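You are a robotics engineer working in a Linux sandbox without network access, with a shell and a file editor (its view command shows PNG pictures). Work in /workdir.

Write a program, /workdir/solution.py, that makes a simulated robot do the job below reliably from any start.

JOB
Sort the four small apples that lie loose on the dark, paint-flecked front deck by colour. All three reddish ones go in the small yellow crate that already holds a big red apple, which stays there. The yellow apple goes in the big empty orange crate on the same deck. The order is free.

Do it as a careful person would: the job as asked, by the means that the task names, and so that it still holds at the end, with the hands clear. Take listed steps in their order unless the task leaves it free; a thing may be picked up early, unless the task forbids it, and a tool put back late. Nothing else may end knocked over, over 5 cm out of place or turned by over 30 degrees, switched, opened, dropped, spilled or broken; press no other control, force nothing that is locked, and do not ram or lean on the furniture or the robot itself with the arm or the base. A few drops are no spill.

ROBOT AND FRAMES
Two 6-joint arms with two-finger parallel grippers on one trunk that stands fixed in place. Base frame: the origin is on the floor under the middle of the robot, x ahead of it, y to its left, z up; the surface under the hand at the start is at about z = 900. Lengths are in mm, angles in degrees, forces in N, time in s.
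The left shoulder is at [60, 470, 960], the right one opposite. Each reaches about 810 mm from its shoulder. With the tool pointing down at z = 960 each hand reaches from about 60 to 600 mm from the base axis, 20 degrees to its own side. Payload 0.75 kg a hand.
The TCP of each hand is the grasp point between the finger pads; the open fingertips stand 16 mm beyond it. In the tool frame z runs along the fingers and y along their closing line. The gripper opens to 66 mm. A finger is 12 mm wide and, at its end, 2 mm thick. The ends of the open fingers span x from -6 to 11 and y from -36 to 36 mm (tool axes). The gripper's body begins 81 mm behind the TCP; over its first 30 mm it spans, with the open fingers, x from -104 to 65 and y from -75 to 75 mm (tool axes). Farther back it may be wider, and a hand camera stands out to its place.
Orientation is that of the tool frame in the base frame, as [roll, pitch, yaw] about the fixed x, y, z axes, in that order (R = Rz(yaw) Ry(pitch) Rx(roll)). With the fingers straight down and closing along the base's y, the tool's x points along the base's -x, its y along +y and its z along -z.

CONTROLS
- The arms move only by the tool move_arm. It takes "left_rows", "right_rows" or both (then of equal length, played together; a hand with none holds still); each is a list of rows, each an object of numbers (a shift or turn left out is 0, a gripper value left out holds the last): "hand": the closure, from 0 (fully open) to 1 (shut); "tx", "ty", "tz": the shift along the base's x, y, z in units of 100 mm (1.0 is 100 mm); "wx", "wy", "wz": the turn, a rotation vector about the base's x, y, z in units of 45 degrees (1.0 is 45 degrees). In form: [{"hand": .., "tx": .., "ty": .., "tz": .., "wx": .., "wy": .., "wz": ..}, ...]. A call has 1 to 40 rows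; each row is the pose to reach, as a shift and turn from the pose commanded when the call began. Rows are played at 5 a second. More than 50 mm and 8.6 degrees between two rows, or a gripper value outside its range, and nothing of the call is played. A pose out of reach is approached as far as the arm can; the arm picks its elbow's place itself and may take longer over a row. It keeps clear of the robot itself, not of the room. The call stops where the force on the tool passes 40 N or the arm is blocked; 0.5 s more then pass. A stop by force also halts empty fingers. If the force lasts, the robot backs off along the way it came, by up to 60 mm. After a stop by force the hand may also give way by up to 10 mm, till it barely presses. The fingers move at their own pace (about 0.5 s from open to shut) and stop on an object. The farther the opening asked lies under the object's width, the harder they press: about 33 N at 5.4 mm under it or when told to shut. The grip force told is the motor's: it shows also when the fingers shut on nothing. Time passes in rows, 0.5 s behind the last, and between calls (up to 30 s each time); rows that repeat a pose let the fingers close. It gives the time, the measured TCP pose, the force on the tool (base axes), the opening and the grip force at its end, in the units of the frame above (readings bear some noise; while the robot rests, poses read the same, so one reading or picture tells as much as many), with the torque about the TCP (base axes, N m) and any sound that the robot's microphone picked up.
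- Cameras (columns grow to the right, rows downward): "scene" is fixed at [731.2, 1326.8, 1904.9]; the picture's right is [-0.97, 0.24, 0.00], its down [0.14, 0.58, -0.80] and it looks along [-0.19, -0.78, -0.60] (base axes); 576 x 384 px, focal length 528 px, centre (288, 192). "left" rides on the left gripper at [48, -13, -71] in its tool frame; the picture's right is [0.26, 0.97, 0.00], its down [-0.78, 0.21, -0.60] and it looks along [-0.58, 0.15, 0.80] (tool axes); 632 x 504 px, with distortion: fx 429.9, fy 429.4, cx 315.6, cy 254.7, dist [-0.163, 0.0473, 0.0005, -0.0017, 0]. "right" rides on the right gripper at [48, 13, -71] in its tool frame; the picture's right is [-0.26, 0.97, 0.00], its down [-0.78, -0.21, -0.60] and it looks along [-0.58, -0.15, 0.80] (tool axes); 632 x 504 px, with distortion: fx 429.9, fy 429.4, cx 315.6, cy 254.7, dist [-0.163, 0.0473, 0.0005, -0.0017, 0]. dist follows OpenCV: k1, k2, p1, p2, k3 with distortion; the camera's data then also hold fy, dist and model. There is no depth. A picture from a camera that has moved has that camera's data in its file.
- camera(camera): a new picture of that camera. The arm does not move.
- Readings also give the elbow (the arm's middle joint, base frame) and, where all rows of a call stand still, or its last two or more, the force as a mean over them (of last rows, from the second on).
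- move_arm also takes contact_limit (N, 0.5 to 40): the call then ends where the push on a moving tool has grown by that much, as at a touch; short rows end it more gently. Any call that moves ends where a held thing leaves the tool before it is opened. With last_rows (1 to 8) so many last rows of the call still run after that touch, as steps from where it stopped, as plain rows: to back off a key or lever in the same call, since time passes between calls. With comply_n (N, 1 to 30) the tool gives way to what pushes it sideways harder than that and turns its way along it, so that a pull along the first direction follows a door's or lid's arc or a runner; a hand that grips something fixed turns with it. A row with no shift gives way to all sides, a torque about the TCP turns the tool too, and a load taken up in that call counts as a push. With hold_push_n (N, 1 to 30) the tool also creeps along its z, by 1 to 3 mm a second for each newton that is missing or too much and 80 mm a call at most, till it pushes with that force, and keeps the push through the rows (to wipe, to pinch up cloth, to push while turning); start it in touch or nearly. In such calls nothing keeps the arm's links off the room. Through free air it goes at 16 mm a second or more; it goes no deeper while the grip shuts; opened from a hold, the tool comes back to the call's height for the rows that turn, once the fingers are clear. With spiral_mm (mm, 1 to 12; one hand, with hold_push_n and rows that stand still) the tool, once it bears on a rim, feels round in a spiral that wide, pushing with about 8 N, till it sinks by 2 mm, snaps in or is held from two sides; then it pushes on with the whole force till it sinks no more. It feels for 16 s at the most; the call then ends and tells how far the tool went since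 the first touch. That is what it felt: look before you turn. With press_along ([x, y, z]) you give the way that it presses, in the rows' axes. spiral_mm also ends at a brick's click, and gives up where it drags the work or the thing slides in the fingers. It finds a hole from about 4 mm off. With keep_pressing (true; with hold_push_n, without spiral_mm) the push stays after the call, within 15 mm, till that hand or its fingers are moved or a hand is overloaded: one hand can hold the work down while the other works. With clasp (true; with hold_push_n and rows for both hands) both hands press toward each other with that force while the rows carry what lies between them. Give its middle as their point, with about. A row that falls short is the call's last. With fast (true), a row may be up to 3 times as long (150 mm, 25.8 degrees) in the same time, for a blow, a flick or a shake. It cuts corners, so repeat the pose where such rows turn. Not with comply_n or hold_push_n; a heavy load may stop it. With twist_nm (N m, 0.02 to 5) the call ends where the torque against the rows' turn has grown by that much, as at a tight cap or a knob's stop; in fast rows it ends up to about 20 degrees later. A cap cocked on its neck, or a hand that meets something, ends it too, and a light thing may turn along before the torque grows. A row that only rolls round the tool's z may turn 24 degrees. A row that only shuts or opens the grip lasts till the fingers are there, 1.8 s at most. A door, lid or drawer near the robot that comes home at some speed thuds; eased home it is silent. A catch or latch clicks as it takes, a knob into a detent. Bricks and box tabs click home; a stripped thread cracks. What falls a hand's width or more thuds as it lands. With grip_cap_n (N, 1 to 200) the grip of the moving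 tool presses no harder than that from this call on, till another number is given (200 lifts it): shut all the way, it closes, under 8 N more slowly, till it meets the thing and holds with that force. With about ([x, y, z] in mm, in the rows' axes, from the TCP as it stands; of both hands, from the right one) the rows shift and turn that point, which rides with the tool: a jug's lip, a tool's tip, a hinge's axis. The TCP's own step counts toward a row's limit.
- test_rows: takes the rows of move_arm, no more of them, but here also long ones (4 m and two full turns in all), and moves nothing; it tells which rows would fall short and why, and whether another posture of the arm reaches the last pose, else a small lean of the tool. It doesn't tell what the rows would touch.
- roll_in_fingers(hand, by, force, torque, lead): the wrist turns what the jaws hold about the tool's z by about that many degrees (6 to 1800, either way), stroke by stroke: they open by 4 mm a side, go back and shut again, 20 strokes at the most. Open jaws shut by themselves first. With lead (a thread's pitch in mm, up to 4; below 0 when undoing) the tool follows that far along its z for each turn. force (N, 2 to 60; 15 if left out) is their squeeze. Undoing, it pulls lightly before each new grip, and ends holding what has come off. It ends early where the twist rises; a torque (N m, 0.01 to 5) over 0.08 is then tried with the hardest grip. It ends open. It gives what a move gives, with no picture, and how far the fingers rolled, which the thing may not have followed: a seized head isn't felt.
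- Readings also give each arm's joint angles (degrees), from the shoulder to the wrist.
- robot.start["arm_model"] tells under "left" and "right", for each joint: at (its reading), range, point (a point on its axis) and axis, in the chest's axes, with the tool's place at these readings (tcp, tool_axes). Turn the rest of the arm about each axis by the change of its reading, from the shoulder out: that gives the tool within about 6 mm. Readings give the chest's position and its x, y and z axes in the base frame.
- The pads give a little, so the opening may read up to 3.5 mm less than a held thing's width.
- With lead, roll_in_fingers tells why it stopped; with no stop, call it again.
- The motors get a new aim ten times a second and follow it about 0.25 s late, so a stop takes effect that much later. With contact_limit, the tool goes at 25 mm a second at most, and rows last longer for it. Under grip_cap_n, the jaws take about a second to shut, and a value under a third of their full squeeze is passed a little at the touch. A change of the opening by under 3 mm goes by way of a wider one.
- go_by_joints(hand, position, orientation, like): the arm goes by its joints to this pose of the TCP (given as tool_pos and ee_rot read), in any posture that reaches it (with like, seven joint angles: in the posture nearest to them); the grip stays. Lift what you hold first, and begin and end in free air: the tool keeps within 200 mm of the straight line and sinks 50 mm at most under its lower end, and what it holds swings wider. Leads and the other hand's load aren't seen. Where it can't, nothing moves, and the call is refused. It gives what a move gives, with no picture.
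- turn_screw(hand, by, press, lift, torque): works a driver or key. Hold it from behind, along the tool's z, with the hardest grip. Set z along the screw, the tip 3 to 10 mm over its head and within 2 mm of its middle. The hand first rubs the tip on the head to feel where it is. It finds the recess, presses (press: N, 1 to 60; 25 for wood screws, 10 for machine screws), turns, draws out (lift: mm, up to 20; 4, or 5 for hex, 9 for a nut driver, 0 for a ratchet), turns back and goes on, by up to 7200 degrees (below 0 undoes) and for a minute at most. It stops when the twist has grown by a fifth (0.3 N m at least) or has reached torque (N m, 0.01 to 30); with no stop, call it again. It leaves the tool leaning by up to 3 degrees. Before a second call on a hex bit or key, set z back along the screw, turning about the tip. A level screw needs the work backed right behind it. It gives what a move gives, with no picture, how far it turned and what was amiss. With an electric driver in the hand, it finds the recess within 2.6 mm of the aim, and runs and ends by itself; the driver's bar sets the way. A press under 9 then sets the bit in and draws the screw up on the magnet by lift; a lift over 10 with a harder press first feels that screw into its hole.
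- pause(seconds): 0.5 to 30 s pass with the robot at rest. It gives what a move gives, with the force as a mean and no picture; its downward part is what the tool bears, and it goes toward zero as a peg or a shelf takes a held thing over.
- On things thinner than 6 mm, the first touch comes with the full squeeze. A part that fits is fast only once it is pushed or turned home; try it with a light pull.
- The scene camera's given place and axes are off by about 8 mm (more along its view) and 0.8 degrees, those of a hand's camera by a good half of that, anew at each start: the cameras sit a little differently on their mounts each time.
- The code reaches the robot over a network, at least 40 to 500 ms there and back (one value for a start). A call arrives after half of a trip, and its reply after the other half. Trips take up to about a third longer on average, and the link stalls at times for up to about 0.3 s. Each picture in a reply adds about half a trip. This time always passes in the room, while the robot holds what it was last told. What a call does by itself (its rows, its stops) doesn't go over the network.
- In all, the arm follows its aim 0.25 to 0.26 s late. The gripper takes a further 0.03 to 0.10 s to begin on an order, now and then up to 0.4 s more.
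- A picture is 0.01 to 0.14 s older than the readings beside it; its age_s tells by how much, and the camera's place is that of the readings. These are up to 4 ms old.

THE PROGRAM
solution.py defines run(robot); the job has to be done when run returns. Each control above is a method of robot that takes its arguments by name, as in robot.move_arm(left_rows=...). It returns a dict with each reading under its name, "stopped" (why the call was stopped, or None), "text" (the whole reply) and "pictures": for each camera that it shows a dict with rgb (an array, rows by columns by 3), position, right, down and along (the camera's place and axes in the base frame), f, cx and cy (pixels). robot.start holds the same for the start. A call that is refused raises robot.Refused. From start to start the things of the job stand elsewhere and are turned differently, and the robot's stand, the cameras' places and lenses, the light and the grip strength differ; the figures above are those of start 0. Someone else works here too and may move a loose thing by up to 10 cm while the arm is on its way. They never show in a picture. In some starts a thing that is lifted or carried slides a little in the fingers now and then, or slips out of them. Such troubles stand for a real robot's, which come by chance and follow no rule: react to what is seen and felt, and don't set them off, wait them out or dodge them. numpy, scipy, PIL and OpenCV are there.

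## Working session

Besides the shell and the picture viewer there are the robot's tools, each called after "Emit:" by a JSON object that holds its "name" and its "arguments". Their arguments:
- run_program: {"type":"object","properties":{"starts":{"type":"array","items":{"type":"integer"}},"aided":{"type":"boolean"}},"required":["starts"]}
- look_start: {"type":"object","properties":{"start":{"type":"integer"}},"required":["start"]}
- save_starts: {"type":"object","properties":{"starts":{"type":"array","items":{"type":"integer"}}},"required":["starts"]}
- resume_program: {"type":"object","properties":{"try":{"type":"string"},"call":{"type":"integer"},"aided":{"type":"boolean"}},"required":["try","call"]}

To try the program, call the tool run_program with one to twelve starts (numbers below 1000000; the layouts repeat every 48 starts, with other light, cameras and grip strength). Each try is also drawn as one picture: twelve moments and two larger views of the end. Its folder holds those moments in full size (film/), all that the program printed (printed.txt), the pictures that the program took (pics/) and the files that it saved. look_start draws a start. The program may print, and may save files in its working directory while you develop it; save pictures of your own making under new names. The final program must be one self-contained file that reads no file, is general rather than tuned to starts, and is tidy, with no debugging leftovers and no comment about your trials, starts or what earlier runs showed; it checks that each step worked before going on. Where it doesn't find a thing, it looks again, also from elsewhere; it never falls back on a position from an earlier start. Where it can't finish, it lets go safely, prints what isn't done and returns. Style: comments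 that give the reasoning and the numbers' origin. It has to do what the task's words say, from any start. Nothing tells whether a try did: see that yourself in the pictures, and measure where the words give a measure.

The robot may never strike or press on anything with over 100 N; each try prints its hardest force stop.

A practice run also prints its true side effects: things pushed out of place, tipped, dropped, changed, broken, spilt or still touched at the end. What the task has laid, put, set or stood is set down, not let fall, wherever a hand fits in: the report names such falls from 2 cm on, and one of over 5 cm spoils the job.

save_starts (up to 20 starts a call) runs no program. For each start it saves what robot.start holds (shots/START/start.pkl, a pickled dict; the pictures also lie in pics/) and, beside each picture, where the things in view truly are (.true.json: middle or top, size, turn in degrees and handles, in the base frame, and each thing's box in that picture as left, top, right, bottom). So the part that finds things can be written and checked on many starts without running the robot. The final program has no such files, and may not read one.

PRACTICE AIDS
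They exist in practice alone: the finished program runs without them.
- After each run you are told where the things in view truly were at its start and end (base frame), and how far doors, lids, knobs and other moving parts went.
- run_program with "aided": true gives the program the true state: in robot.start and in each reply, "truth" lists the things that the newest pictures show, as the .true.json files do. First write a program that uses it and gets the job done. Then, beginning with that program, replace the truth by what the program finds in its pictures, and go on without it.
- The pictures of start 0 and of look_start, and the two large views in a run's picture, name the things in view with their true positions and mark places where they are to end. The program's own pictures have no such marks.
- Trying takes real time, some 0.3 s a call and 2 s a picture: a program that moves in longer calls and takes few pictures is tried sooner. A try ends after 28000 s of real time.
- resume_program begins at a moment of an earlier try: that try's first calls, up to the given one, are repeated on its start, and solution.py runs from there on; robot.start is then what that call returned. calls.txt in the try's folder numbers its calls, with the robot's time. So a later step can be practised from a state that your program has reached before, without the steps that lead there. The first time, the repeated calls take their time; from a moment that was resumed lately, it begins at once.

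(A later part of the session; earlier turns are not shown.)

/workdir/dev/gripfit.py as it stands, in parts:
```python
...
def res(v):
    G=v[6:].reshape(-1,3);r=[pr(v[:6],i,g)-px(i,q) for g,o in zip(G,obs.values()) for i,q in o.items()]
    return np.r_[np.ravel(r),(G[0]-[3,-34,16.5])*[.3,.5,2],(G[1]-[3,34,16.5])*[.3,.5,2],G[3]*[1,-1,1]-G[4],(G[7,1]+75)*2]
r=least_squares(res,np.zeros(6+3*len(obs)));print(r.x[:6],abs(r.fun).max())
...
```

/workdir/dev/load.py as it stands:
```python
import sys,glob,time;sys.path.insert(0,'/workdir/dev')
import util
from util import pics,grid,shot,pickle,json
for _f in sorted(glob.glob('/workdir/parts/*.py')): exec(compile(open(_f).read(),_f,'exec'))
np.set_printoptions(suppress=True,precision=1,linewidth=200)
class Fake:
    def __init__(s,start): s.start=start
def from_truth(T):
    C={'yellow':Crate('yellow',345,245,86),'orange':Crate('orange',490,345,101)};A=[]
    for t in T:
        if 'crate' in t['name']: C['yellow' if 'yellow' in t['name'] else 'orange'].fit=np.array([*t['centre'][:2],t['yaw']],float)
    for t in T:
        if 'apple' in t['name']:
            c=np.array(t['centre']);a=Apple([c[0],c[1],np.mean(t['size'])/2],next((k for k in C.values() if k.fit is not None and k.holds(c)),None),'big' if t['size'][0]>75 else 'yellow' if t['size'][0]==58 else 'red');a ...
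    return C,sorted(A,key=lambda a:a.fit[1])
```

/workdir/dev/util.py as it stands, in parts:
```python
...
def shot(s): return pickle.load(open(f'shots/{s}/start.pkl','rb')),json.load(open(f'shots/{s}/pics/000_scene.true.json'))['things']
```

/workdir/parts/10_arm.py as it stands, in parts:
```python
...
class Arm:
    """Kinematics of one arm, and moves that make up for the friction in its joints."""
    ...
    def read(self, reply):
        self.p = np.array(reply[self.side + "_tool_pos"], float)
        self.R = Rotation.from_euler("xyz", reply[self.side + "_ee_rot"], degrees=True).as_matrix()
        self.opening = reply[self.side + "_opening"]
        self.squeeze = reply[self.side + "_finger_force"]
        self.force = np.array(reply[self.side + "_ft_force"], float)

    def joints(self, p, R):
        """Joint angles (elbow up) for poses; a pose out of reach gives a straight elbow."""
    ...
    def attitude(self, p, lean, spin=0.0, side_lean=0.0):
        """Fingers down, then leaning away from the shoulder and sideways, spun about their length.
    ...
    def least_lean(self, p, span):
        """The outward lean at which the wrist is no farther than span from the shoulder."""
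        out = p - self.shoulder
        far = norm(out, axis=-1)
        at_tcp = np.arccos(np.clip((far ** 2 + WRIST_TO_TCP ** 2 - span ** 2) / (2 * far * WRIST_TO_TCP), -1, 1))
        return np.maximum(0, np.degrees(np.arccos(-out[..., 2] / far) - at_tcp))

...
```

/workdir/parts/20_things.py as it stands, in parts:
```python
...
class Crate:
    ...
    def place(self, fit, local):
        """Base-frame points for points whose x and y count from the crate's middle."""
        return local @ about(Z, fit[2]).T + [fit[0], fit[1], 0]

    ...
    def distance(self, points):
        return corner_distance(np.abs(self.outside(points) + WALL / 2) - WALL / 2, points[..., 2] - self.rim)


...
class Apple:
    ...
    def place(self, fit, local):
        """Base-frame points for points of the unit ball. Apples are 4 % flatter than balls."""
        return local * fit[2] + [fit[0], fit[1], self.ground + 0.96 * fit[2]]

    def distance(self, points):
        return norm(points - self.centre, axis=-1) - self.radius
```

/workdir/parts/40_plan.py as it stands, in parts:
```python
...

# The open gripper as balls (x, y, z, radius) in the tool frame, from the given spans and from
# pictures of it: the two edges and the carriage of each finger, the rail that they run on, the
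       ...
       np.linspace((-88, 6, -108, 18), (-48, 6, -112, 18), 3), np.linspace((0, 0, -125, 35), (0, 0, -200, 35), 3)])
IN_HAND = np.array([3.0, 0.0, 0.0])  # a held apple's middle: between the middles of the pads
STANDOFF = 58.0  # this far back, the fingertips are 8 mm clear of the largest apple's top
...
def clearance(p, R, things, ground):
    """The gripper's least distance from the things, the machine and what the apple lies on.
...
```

View /workdir/g.png

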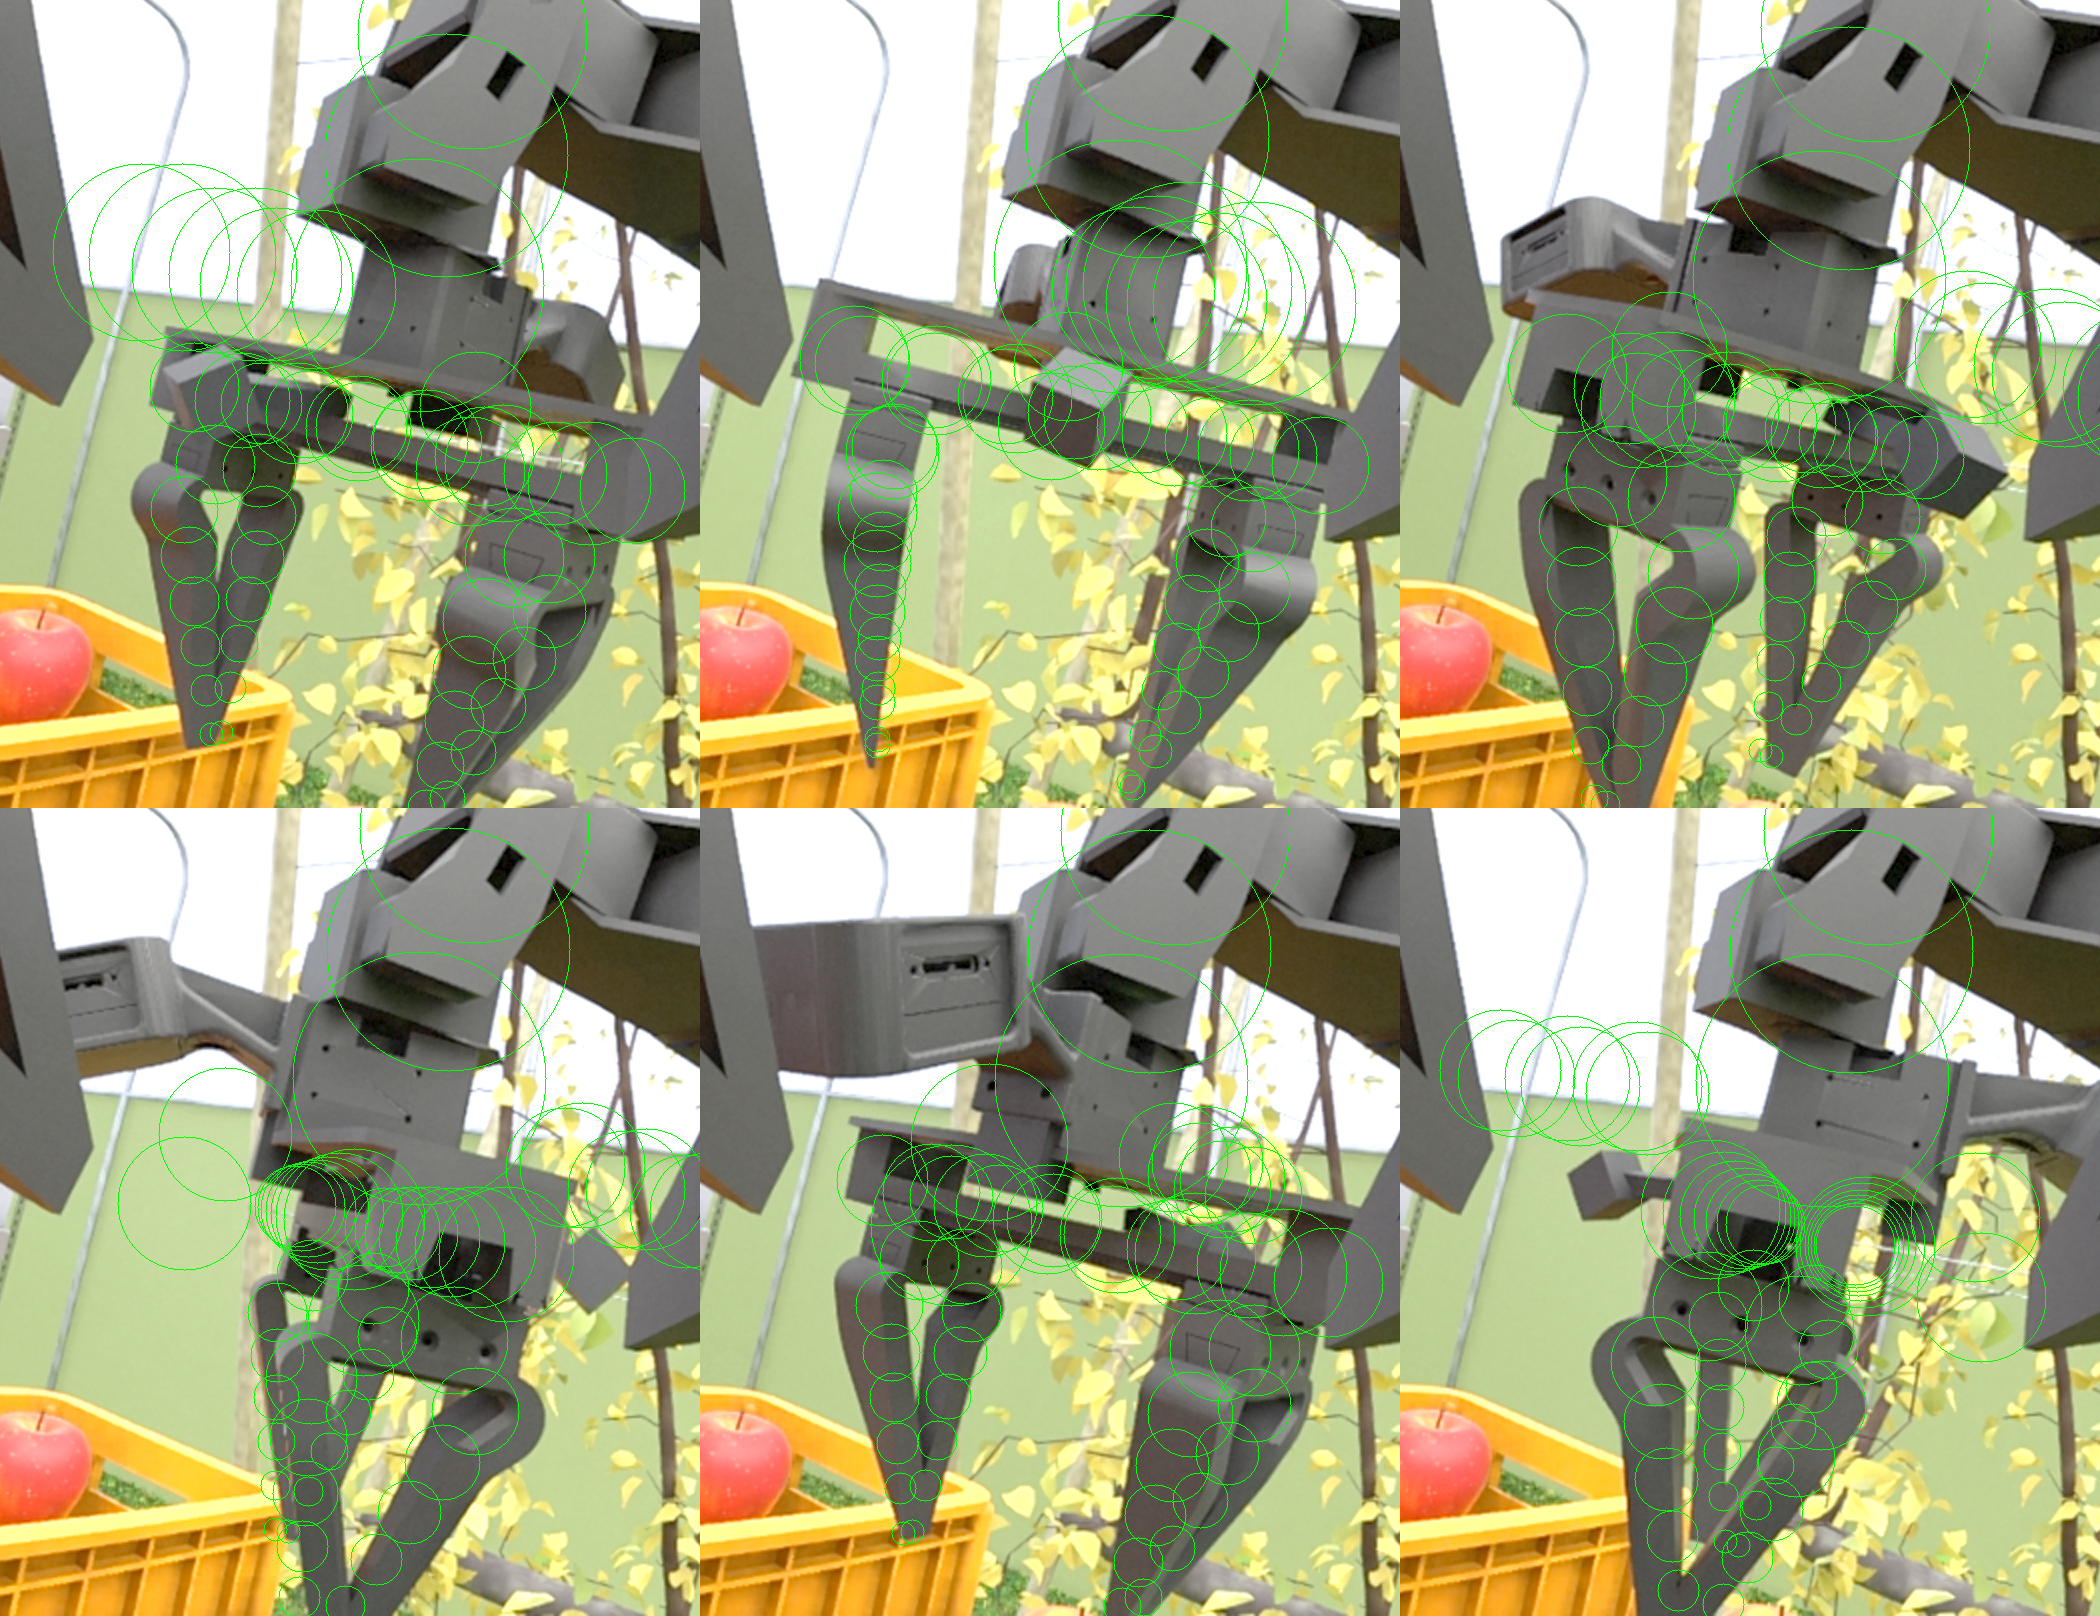

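```bash
cd /workdir && python - <<'E'
s=open('parts/40_plan.py').read()
a=s.index('# The open gripper as balls');b=s.index('IN_HAND =')
s=s[:a]+'''# The open gripper as rows of balls (first, last, count; each ball is x, y, z, radius in the tool
# frame), from the given spans and from pictures of it. One half is listed, the other mirrored.
HALF_GRIPPER = np.vstack([np.linspace(*row) for row in [
    ((7, 34, 15, 2), (27, 59, -45, 2), 7), ((-1, 34, 15, 2), (-26, 59, -50, 2), 7),  # finger, outside
    ((17, 38, -15, 2), (27, 42, -45, 2), 4), ((-14, 38, -18, 2), (-26, 42, -50, 2), 4),  # and inside
    ((-14, 54, -62, 8), (14, 54, -62, 8), 3),  # its carriage
    ((-16, 73, -78, 3), (16, 73, -78, 3), 3), ((-24, 71, -95, 6), (14, 71, -95, 6), 3),  # the rail's end
    ((-101, 19, -108, 5), (-60, 19, -126, 5), 4), ((-32, 8, -90, 9), (-32, 8, -110, 9), 2),  # bracket
    ((25, 6, -86, 7), (38, 6, -86, 7), 2), ((-8, 2, -128, 34), (0, 2, -170, 40), 2)]])  # camera stalk, motor
GRIPPER = np.vstack([HALF_GRIPPER, HALF_GRIPPER * [1, -1, 1, 1],[[54.5,14,-83,13]]])
'''+s[b:]
open('parts/40_plan.py','w').write(s)
s=open('dev/gripfit.py').read()
s=s.replace("G[0]-[3,-34,16.5]","G[0]-[3,34,16.5]").replace("G[1]-[3,34,16.5]","G[1]-[3,-34,16.5]").replace("G[7,1]+75","G[7,1]-75")
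open('dev/gripfit.py','w').write(s)
E
python dev/gripfit.py
```

```text
[-3.89 -4.05 17.48  2.03  1.25  0.88] 1.9357297700530296
tipB [ 5.03 34.06 16.71]
tipA [  3.41 -34.13  16.29]
cube [ 53.08  13.95 -83.19]
holeA [  0.09 -60.44 -63.09]
holeB [  0.04  60.46 -63.06]
inA [ -0.56 -41.34 -62.74]
railBbc [ 17.26  75.36 -74.59]
railBtc [ 17.15  75.01 -98.73]
railBbf [-17.83  75.53 -74.16]
[-1.16 -0.46 -2.04 -1.06 -0.08 -0.25]
```

View /workdir/g.png

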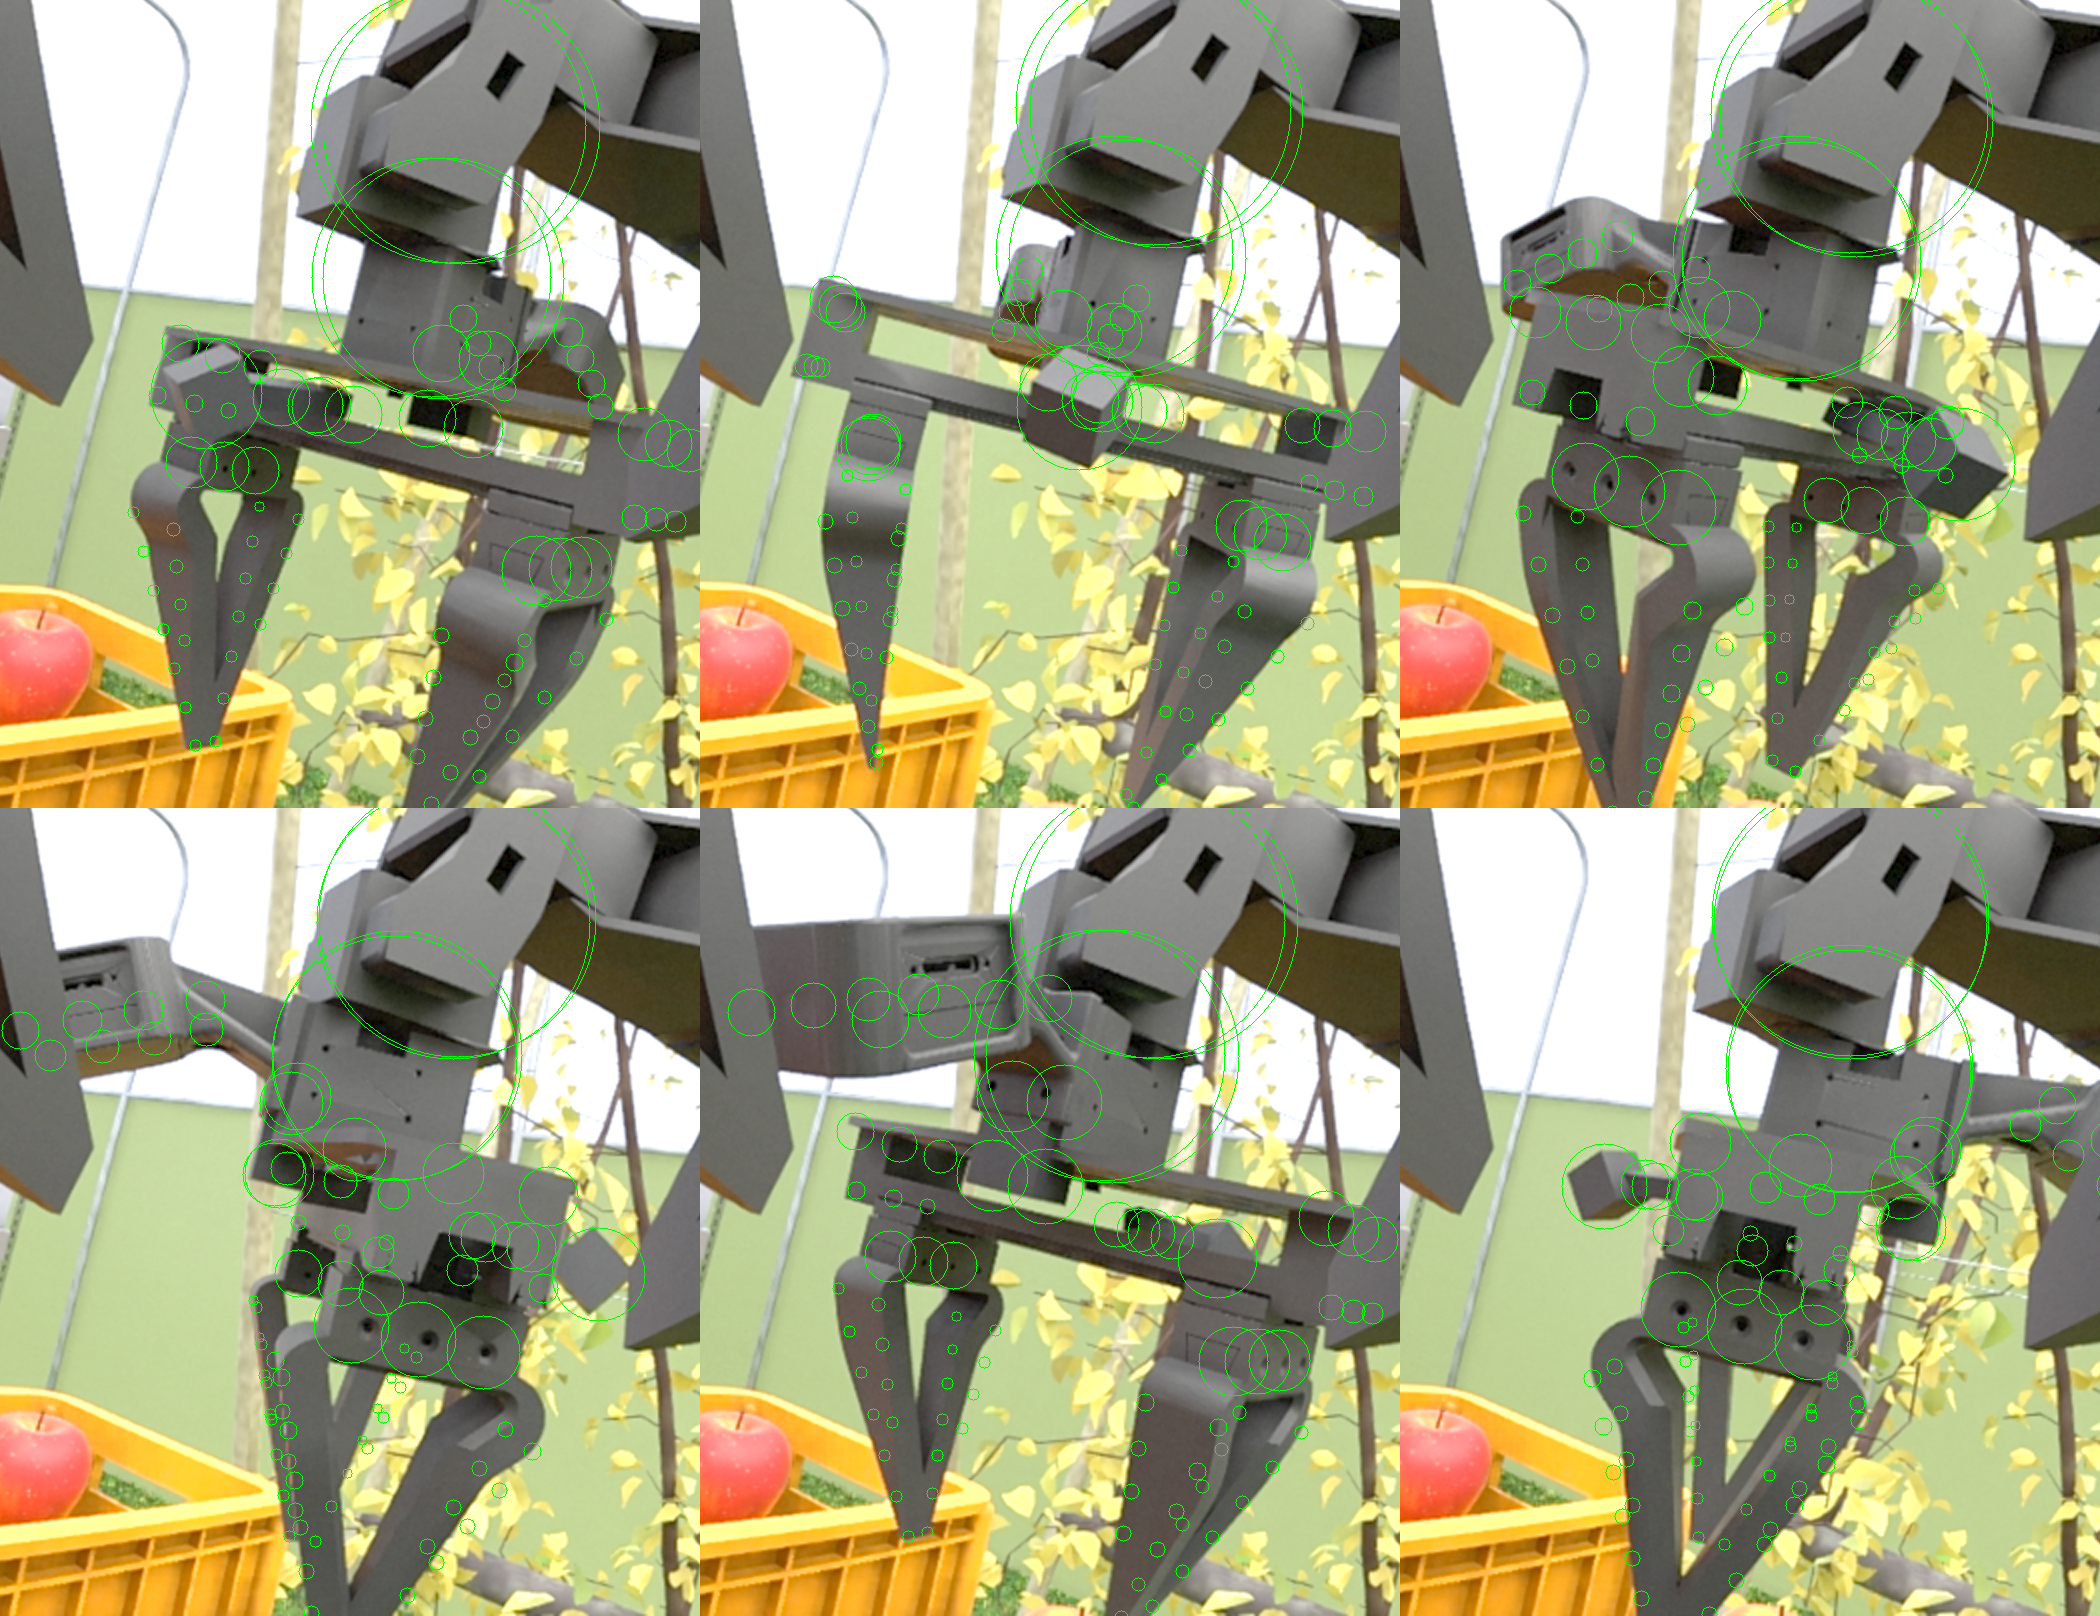

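```bash
cd /workdir && sed -i 's/((-101, 19, -108, 5), (-60, 19, -126, 5), 4)/((-103, 21, -104, 5), (-58, 21, -121, 5), 4)/; s/(-16, 73, -78, 3), (16, 73, -78, 3)/(-16, 73, -77, 3), (16, 73, -77, 3)/; s/(-26, 59, -50, 2)/(-24, 59, -50, 2)/; s/(-26, 42, -50, 2)/(-24, 42, -50, 2)/' parts/40_plan.py && cat > /tmp/p.py <<'E'
exec(open('/workdir/dev/load.py').read())
rng=np.random.default_rng(0)
for s in (1,4,9,15,19):
    d,T=shot(s);C,A=from_truth(T);arm=Arm(Fake(d),'right');cr=C['yellow'];th=[cr]+[a for a in A if a.colour=='big']
    g=np.stack(np.meshgrid(np.arange(-115,60,20.),np.arange(-65,66,21.6),[937.]),-1);S=cr.place(cr.fit,g.reshape(-1,3));ga=np.min([t.distance(S) for t in th],0)-31
    print('start',s,cr.fit);rows=[]
    for depth,lift,span in((0,0,592),(7,0,592),(7,0,600),(7,12,597)):
        v=np.zeros((len(S),1,3));sd=np.array([8,15,150.])
        for it,n in enumerate((300,60,60,60,60)):
            v=np.concatenate([v,v+rng.normal(size=(len(S),n,3))*sd],1);v[...,0]=abs(v[...,0]);v[...,2]=(v[...,2]+180)%360-180;sd=np.array([3,6,15.])*.6**it
            c=np.broadcast_to(S[:,None]+lift*Z,v.shape);R=arm.attitude(c,arm.least_lean(c,span)+v[...,0],v[...,2],v[...,1]);p=c-R@[3,0,depth]
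            gap=np.minimum(clearance(p,R,th,907),ga[:,None])-50*(abs(arm.joints(p,R)[...,5])>172);k=(gap-.05*abs(v[...,1])-.05*v[...,0]).argmax(1);i=np.arange(len(S));v=v[i,k][:,None];gap=gap[i,k]
        rows.append([''.join('%3d'%x if x>0 else '  .' for x in r) for r in gap.reshape(g.shape[:2])])
        if span==600: ex=[[''.join('%4d'%y if x>0 else '   .' for x,y in zip(r,q)) for r,q in zip(gap.reshape(g.shape[:2]),v[:,0,j].reshape(g.shape[:2]))] for j in(1,2)]
    for r in zip(*rows,*ex):print(' |'.join(r))
E
python /tmp/p.py
```

```text
start 1 [ 729. -170.   90.]
  .  .  .  .  .  .  .  .  . |  .  .  .  .  .  .  .  .  . |  .  .  .  .  .  .  .  .  . |  .  .  .  .  .  .  .  .  . |   .   .   .   .   .   .   .   .   . |   .   .   .   .   .   .   .   .   .
  .  .  .  .  .  .  .  .  . |  .  .  .  .  .  .  .  .  . |  .  .  .  .  .  3  1  .  . |  .  .  .  .  .  6  5  2  1 |   .   .   .   .   .  12  19   .   . |   .   .   .   .   .  76 -81   .   .
  .  .  .  .  1  9  4  0  4 |  .  .  .  .  1 11  7  .  6 |  .  .  .  .  1 14 15  7 11 |  .  .  .  .  1 18 16 13  2 |   .   .   .   .   0 -10   5   0  33 |   .   .   .   . -58 -38  -4   0  35
  .  .  .  .  6  4  9  9  5 |  .  .  .  .  7  5  8  5  2 |  .  .  .  .  8  7 10  4 12 |  .  .  .  .  9 17 16 15 13 |   .   .   .   .   6   7  20   7  25 |   .   .   .   . -56 -58   3 -66  -5
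  .  .  .  .  2  3  4  .  . |  .  1  3  1  3  6  5  5  8 |  .  1  6  5  6  7  6  5  3 |  .  1  6 12 11 14 16 16 13 |   . -10  -1   4  14  22  23  21  41 |   . 157 173-175 154 141 135 -64 -36
  .  3  4  2  .  0  .  .  1 |  .  6  6  2  4  6  0  .  . |  0  7  9  9  6  7  5  .  . |  0  5 11 12 12 11 12 12 13 | -26 -17  -6   1   0  25  23   .   . | 162 165 162 157 157 -46 -47   .   .
  .  .  .  .  3  2  0  .  . |  .  .  0  1  4  6  .  2  . |  .  .  2  2  6  8  7  5  . |  2  0  4  6  9  9  9  9  9 |   .   .   8  10  18  23  24  23   . |   .   . -22 -25 -26 -30 -32 -35   .
start 4 [ 722. -198.   55.]
  .  .  .  .  .  4  5  .  . |  .  .  .  .  .  7  7  .  . |  .  .  .  .  .  8  9  2  . |  .  .  .  .  .  9  9  4  . |   .   .   .   .   . -19 -24 -21   . |   .   .   .   .   .  34  24   6   .
  .  .  .  .  .  5 10  7  . |  .  .  .  .  .  9 11 11  0 |  .  .  .  .  . 10 12 12  0 |  .  .  .  .  . 15 21 11  4 |   .   .   .   .   . -13  -6 -15  -6 |   .   .   .   .   .  35  31  15 -66
  .  .  .  .  1  7 12 15  8 |  .  .  .  .  1 12 14 18 11 |  .  .  .  .  1 12 16 20 12 |  .  .  .  .  1 19 19 20 12 |   .   .   .   .   0  -2 -19   6   1 |   .   .   .   .  60  40 -25  22  15
  .  .  .  .  8 11  7 17 18 |  .  .  .  . 10 13 16 11 20 |  .  .  .  . 12 15 13 19 21 |  .  .  .  . 12 21 19 22 22 |   .   .   .   .  -5  11  -3  18  21 |   .   .   .   . 108  46 -19  20  19
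  .  .  5  7 10  8  9 19 16 |  1  1  4 11 13 12 16 18 18 |  2  1  5 13 16 14 10  9 11 |  2  1  5 14 21 23 20 17 16 | -16 -11  -6 -15  -7  -5  -2   7  10 |  13  -5 123 122 127 125 119 -13 -18
  3  4  7  5  9  7  3 16 11 |  0  5  9  9 12 11 16 18 13 |  4  6 13 14 16 14 10  8  5 |  7  9 14 18 21 23 21 18 16 |   9  13 -13 -12  -2   2   1   9   9 |  34-146 124 122 125 130 -71 124 -81
  .  .  4  6  8  6  4  1  4 |  .  .  6  5  9  9  9  7  5 |  0  .  8  9  9  9  9  8  5 |  1  3  9  9  9  9  9  9  9 |  23   .  -1   1   3   5   6   8  20 |-145   . -57 -59 -59 -60 -62 -66 109
start 9 [683. -96.  33.]
  .  .  .  .  .  .  .  4  1 |  .  .  .  .  .  .  9  8  5 |  .  .  .  .  .  .  8  9  7 |  .  .  .  .  .  9  9  9  9 |   .   .   .   .   .   . -40 -40 -36 |   .   .   .   .   .   .-166   5  13
  .  .  .  .  .  3  7 13  6 |  .  .  .  .  .  8  3 15  8 |  .  .  .  .  .  8  4 16 15 |  .  .  .  .  . 15 19 23 22 |   .   .   .   .   . -31 -22 -26 -19 |   .   .   .   .   .  19-124   5   8
  .  .  .  .  1  7 11 15  9 |  .  .  .  .  1 10 12 16 11 |  .  .  .  .  1 11 14 18 18 |  .  .  .  .  1 16 15 20 21 |   .   .   .   .   0 -19 -19 -17 -13 |   .   .   .   .  25  22  14   6  13
  .  .  .  .  8 10 13 16 10 |  .  .  .  . 12 12 14 14  8 |  .  .  .  . 12 14 16 17 19 |  .  .  .  . 12 18 16 19 20 |   .   .   .   .  -5  -8  -6  -4  -2 |   .   .   .   .  35  23  11   4   6
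  .  .  .  6 12 12 15 17 10 |  .  .  1  3 14 14 15 15  8 |  .  .  3  6 16 16 17 18 16 |  1  1  6 14 17 19 17 20 17 |   .   .  -1  14   2   3   5   6   5 |   .   .  37  40  34  19   5   2   2
  4  2  2  9 14 16 17 14  5 |  3  6  3  3 15  7 16 17  7 |  5  5  5  4 16 18 18 20 10 |  7  9 10 11 18 21 17 23 16 |   5   5   7  -2  15  15  17  18  12 |  -2  -5-148 -44  26  10   4   4 -19
  1  .  .  6  5  5  8  9  . |  4  3  0  9  6  7  5  9  0 |  4  3  4  9  7  8  8  9  7 |  5  4  4  9  9  9  9  9  9 |  21  20  37  25  12   0  25  20  19 |  -2  -2  39  37 -62 -90  32  55  50
start 15 [ 710. -120.   90.]
  .  .  .  .  .  .  .  .  . |  .  .  .  .  .  .  .  .  . |  .  .  .  .  .  .  .  .  . |  .  .  .  .  .  .  .  .  . |   .   .   .   .   .   .   .   .   . |   .   .   .   .   .   .   .   .   .
  .  .  .  .  .  .  .  .  . |  .  .  .  .  .  .  .  .  . |  .  .  .  .  .  2  0  1  . |  .  .  .  .  .  8  2  .  . |   .   .   .   .   .   8  16  23   . |   .   .   .   .   . -70 -83  37   .
  .  .  .  .  1  6  7  7  . |  .  .  .  .  1  9  2  5  . |  .  .  .  .  1 10 11  0  8 |  .  .  .  .  1 18 15 11  5 |   .   .   .   .   0 -12   0   0  28 |   .   .   .   . -57  -2  -5   0  38
  .  .  .  .  4  6  8  7  6 |  .  .  .  .  6  5  4  3  3 |  .  .  .  .  7  6  5  9 10 |  .  .  .  .  9 17 15 15 10 |   .   .   .   .   4   7   6  19  23 |   .   .   .   . -59 -59 -64  -4 -10
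  .  .  .  .  4  1  0  .  6 |  .  .  3  .  2  5  4  .  7 |  .  1  6  2  5  7  6  4  4 |  .  1  6 12  9 14 16  7 11 |   . -12  -3  16  11  19  20  21  21 |   . 154 171  22 151 135 127 121 -72
  .  2  3  1  1  1  .  .  . |  .  0  6  6  0  5  3  3  2 |  .  7  9  8  6  7  6  5  . |  2  5 11 11 12 14  7  9 13 |   . -17  -7  -1  13  21  26  28   . |   . 160 157 154 -40 -49 -56 -61   .
  .  .  0  1  3  2  .  .  . |  .  .  0  1  4  6  4  1  . |  .  .  2  1  6  8  6  4  . |  0  0  5  6  9  9  9  9  4 |   .   .   6   8  16  24  22  25   . |   .   . -27 -29 -31 -35 -38 -45   .
start 19 [634. -20.  49.]
  .  .  .  .  .  .  3  4  . |  .  .  .  .  .  5  9  8  . |  .  .  .  .  .  7  8  8  3 |  .  .  .  .  .  9  8  9  8 |   .   .   .   .   . -37 -34 -32 -13 |   .   .   .   .   .  21-159  11  26
  .  .  .  .  .  5  9 12  . |  .  .  .  .  .  8  3 14  0 |  .  .  .  .  .  8 11 16  9 |  .  .  .  .  . 16 13 22 16 |   .   .   .   .   . -27 -23 -20 -16 |   .   .   .   .   .  24  18  13  21
  .  .  .  .  1  6  8 14  4 |  .  .  .  .  1 10 12 14  6 |  .  .  .  .  1 11 14 17 15 |  .  .  .  .  1 17 16 20 18 |   .   .   .   .   0 -13 -12 -11  -5 |   .   .   .   .  32  29  20  11  22
  .  .  .  .  8 10 13 15  8 |  .  .  .  . 12 12 13 14  7 |  .  .  .  . 12 13 16 17 15 |  .  .  .  . 12 18 16 19 17 |   .   .   .   .   0  -2   0   1   4 |   .   .   .   .  40  29  17  10  19
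  .  .  .  3 11 12 14 17 10 |  .  .  2  4 13 13 14 16  7 |  .  .  2  7 15  8 17 17 15 |  1  1  5 14 16 16 17 20 18 |   .   .   3   0   8  -4  11  13  12 |   .   .-132  52  40 101  11   9   6
  0  4  1  6 14 15 16 13  6 |  3  5  3  3 15  8 16 16  6 |  4  5  4  7 16 17 17 19 10 |  7  9  7 10 17 15 17 23 16 |   6   7  10  28  20  21  22  25  19 |   8-171  -6  43  33  18  12  12 -16
  0  0  .  1  4  3  7  9  0 |  3  3  0  0  6  7  7  9  5 |  3  3  1  9  8  9  6  9  4 |  5  4  3  9  8  9  9  9  9 |  23  22  21  34  31  16   0  26  26 |-174   9-179  42  41  77 -90  62 -43
```

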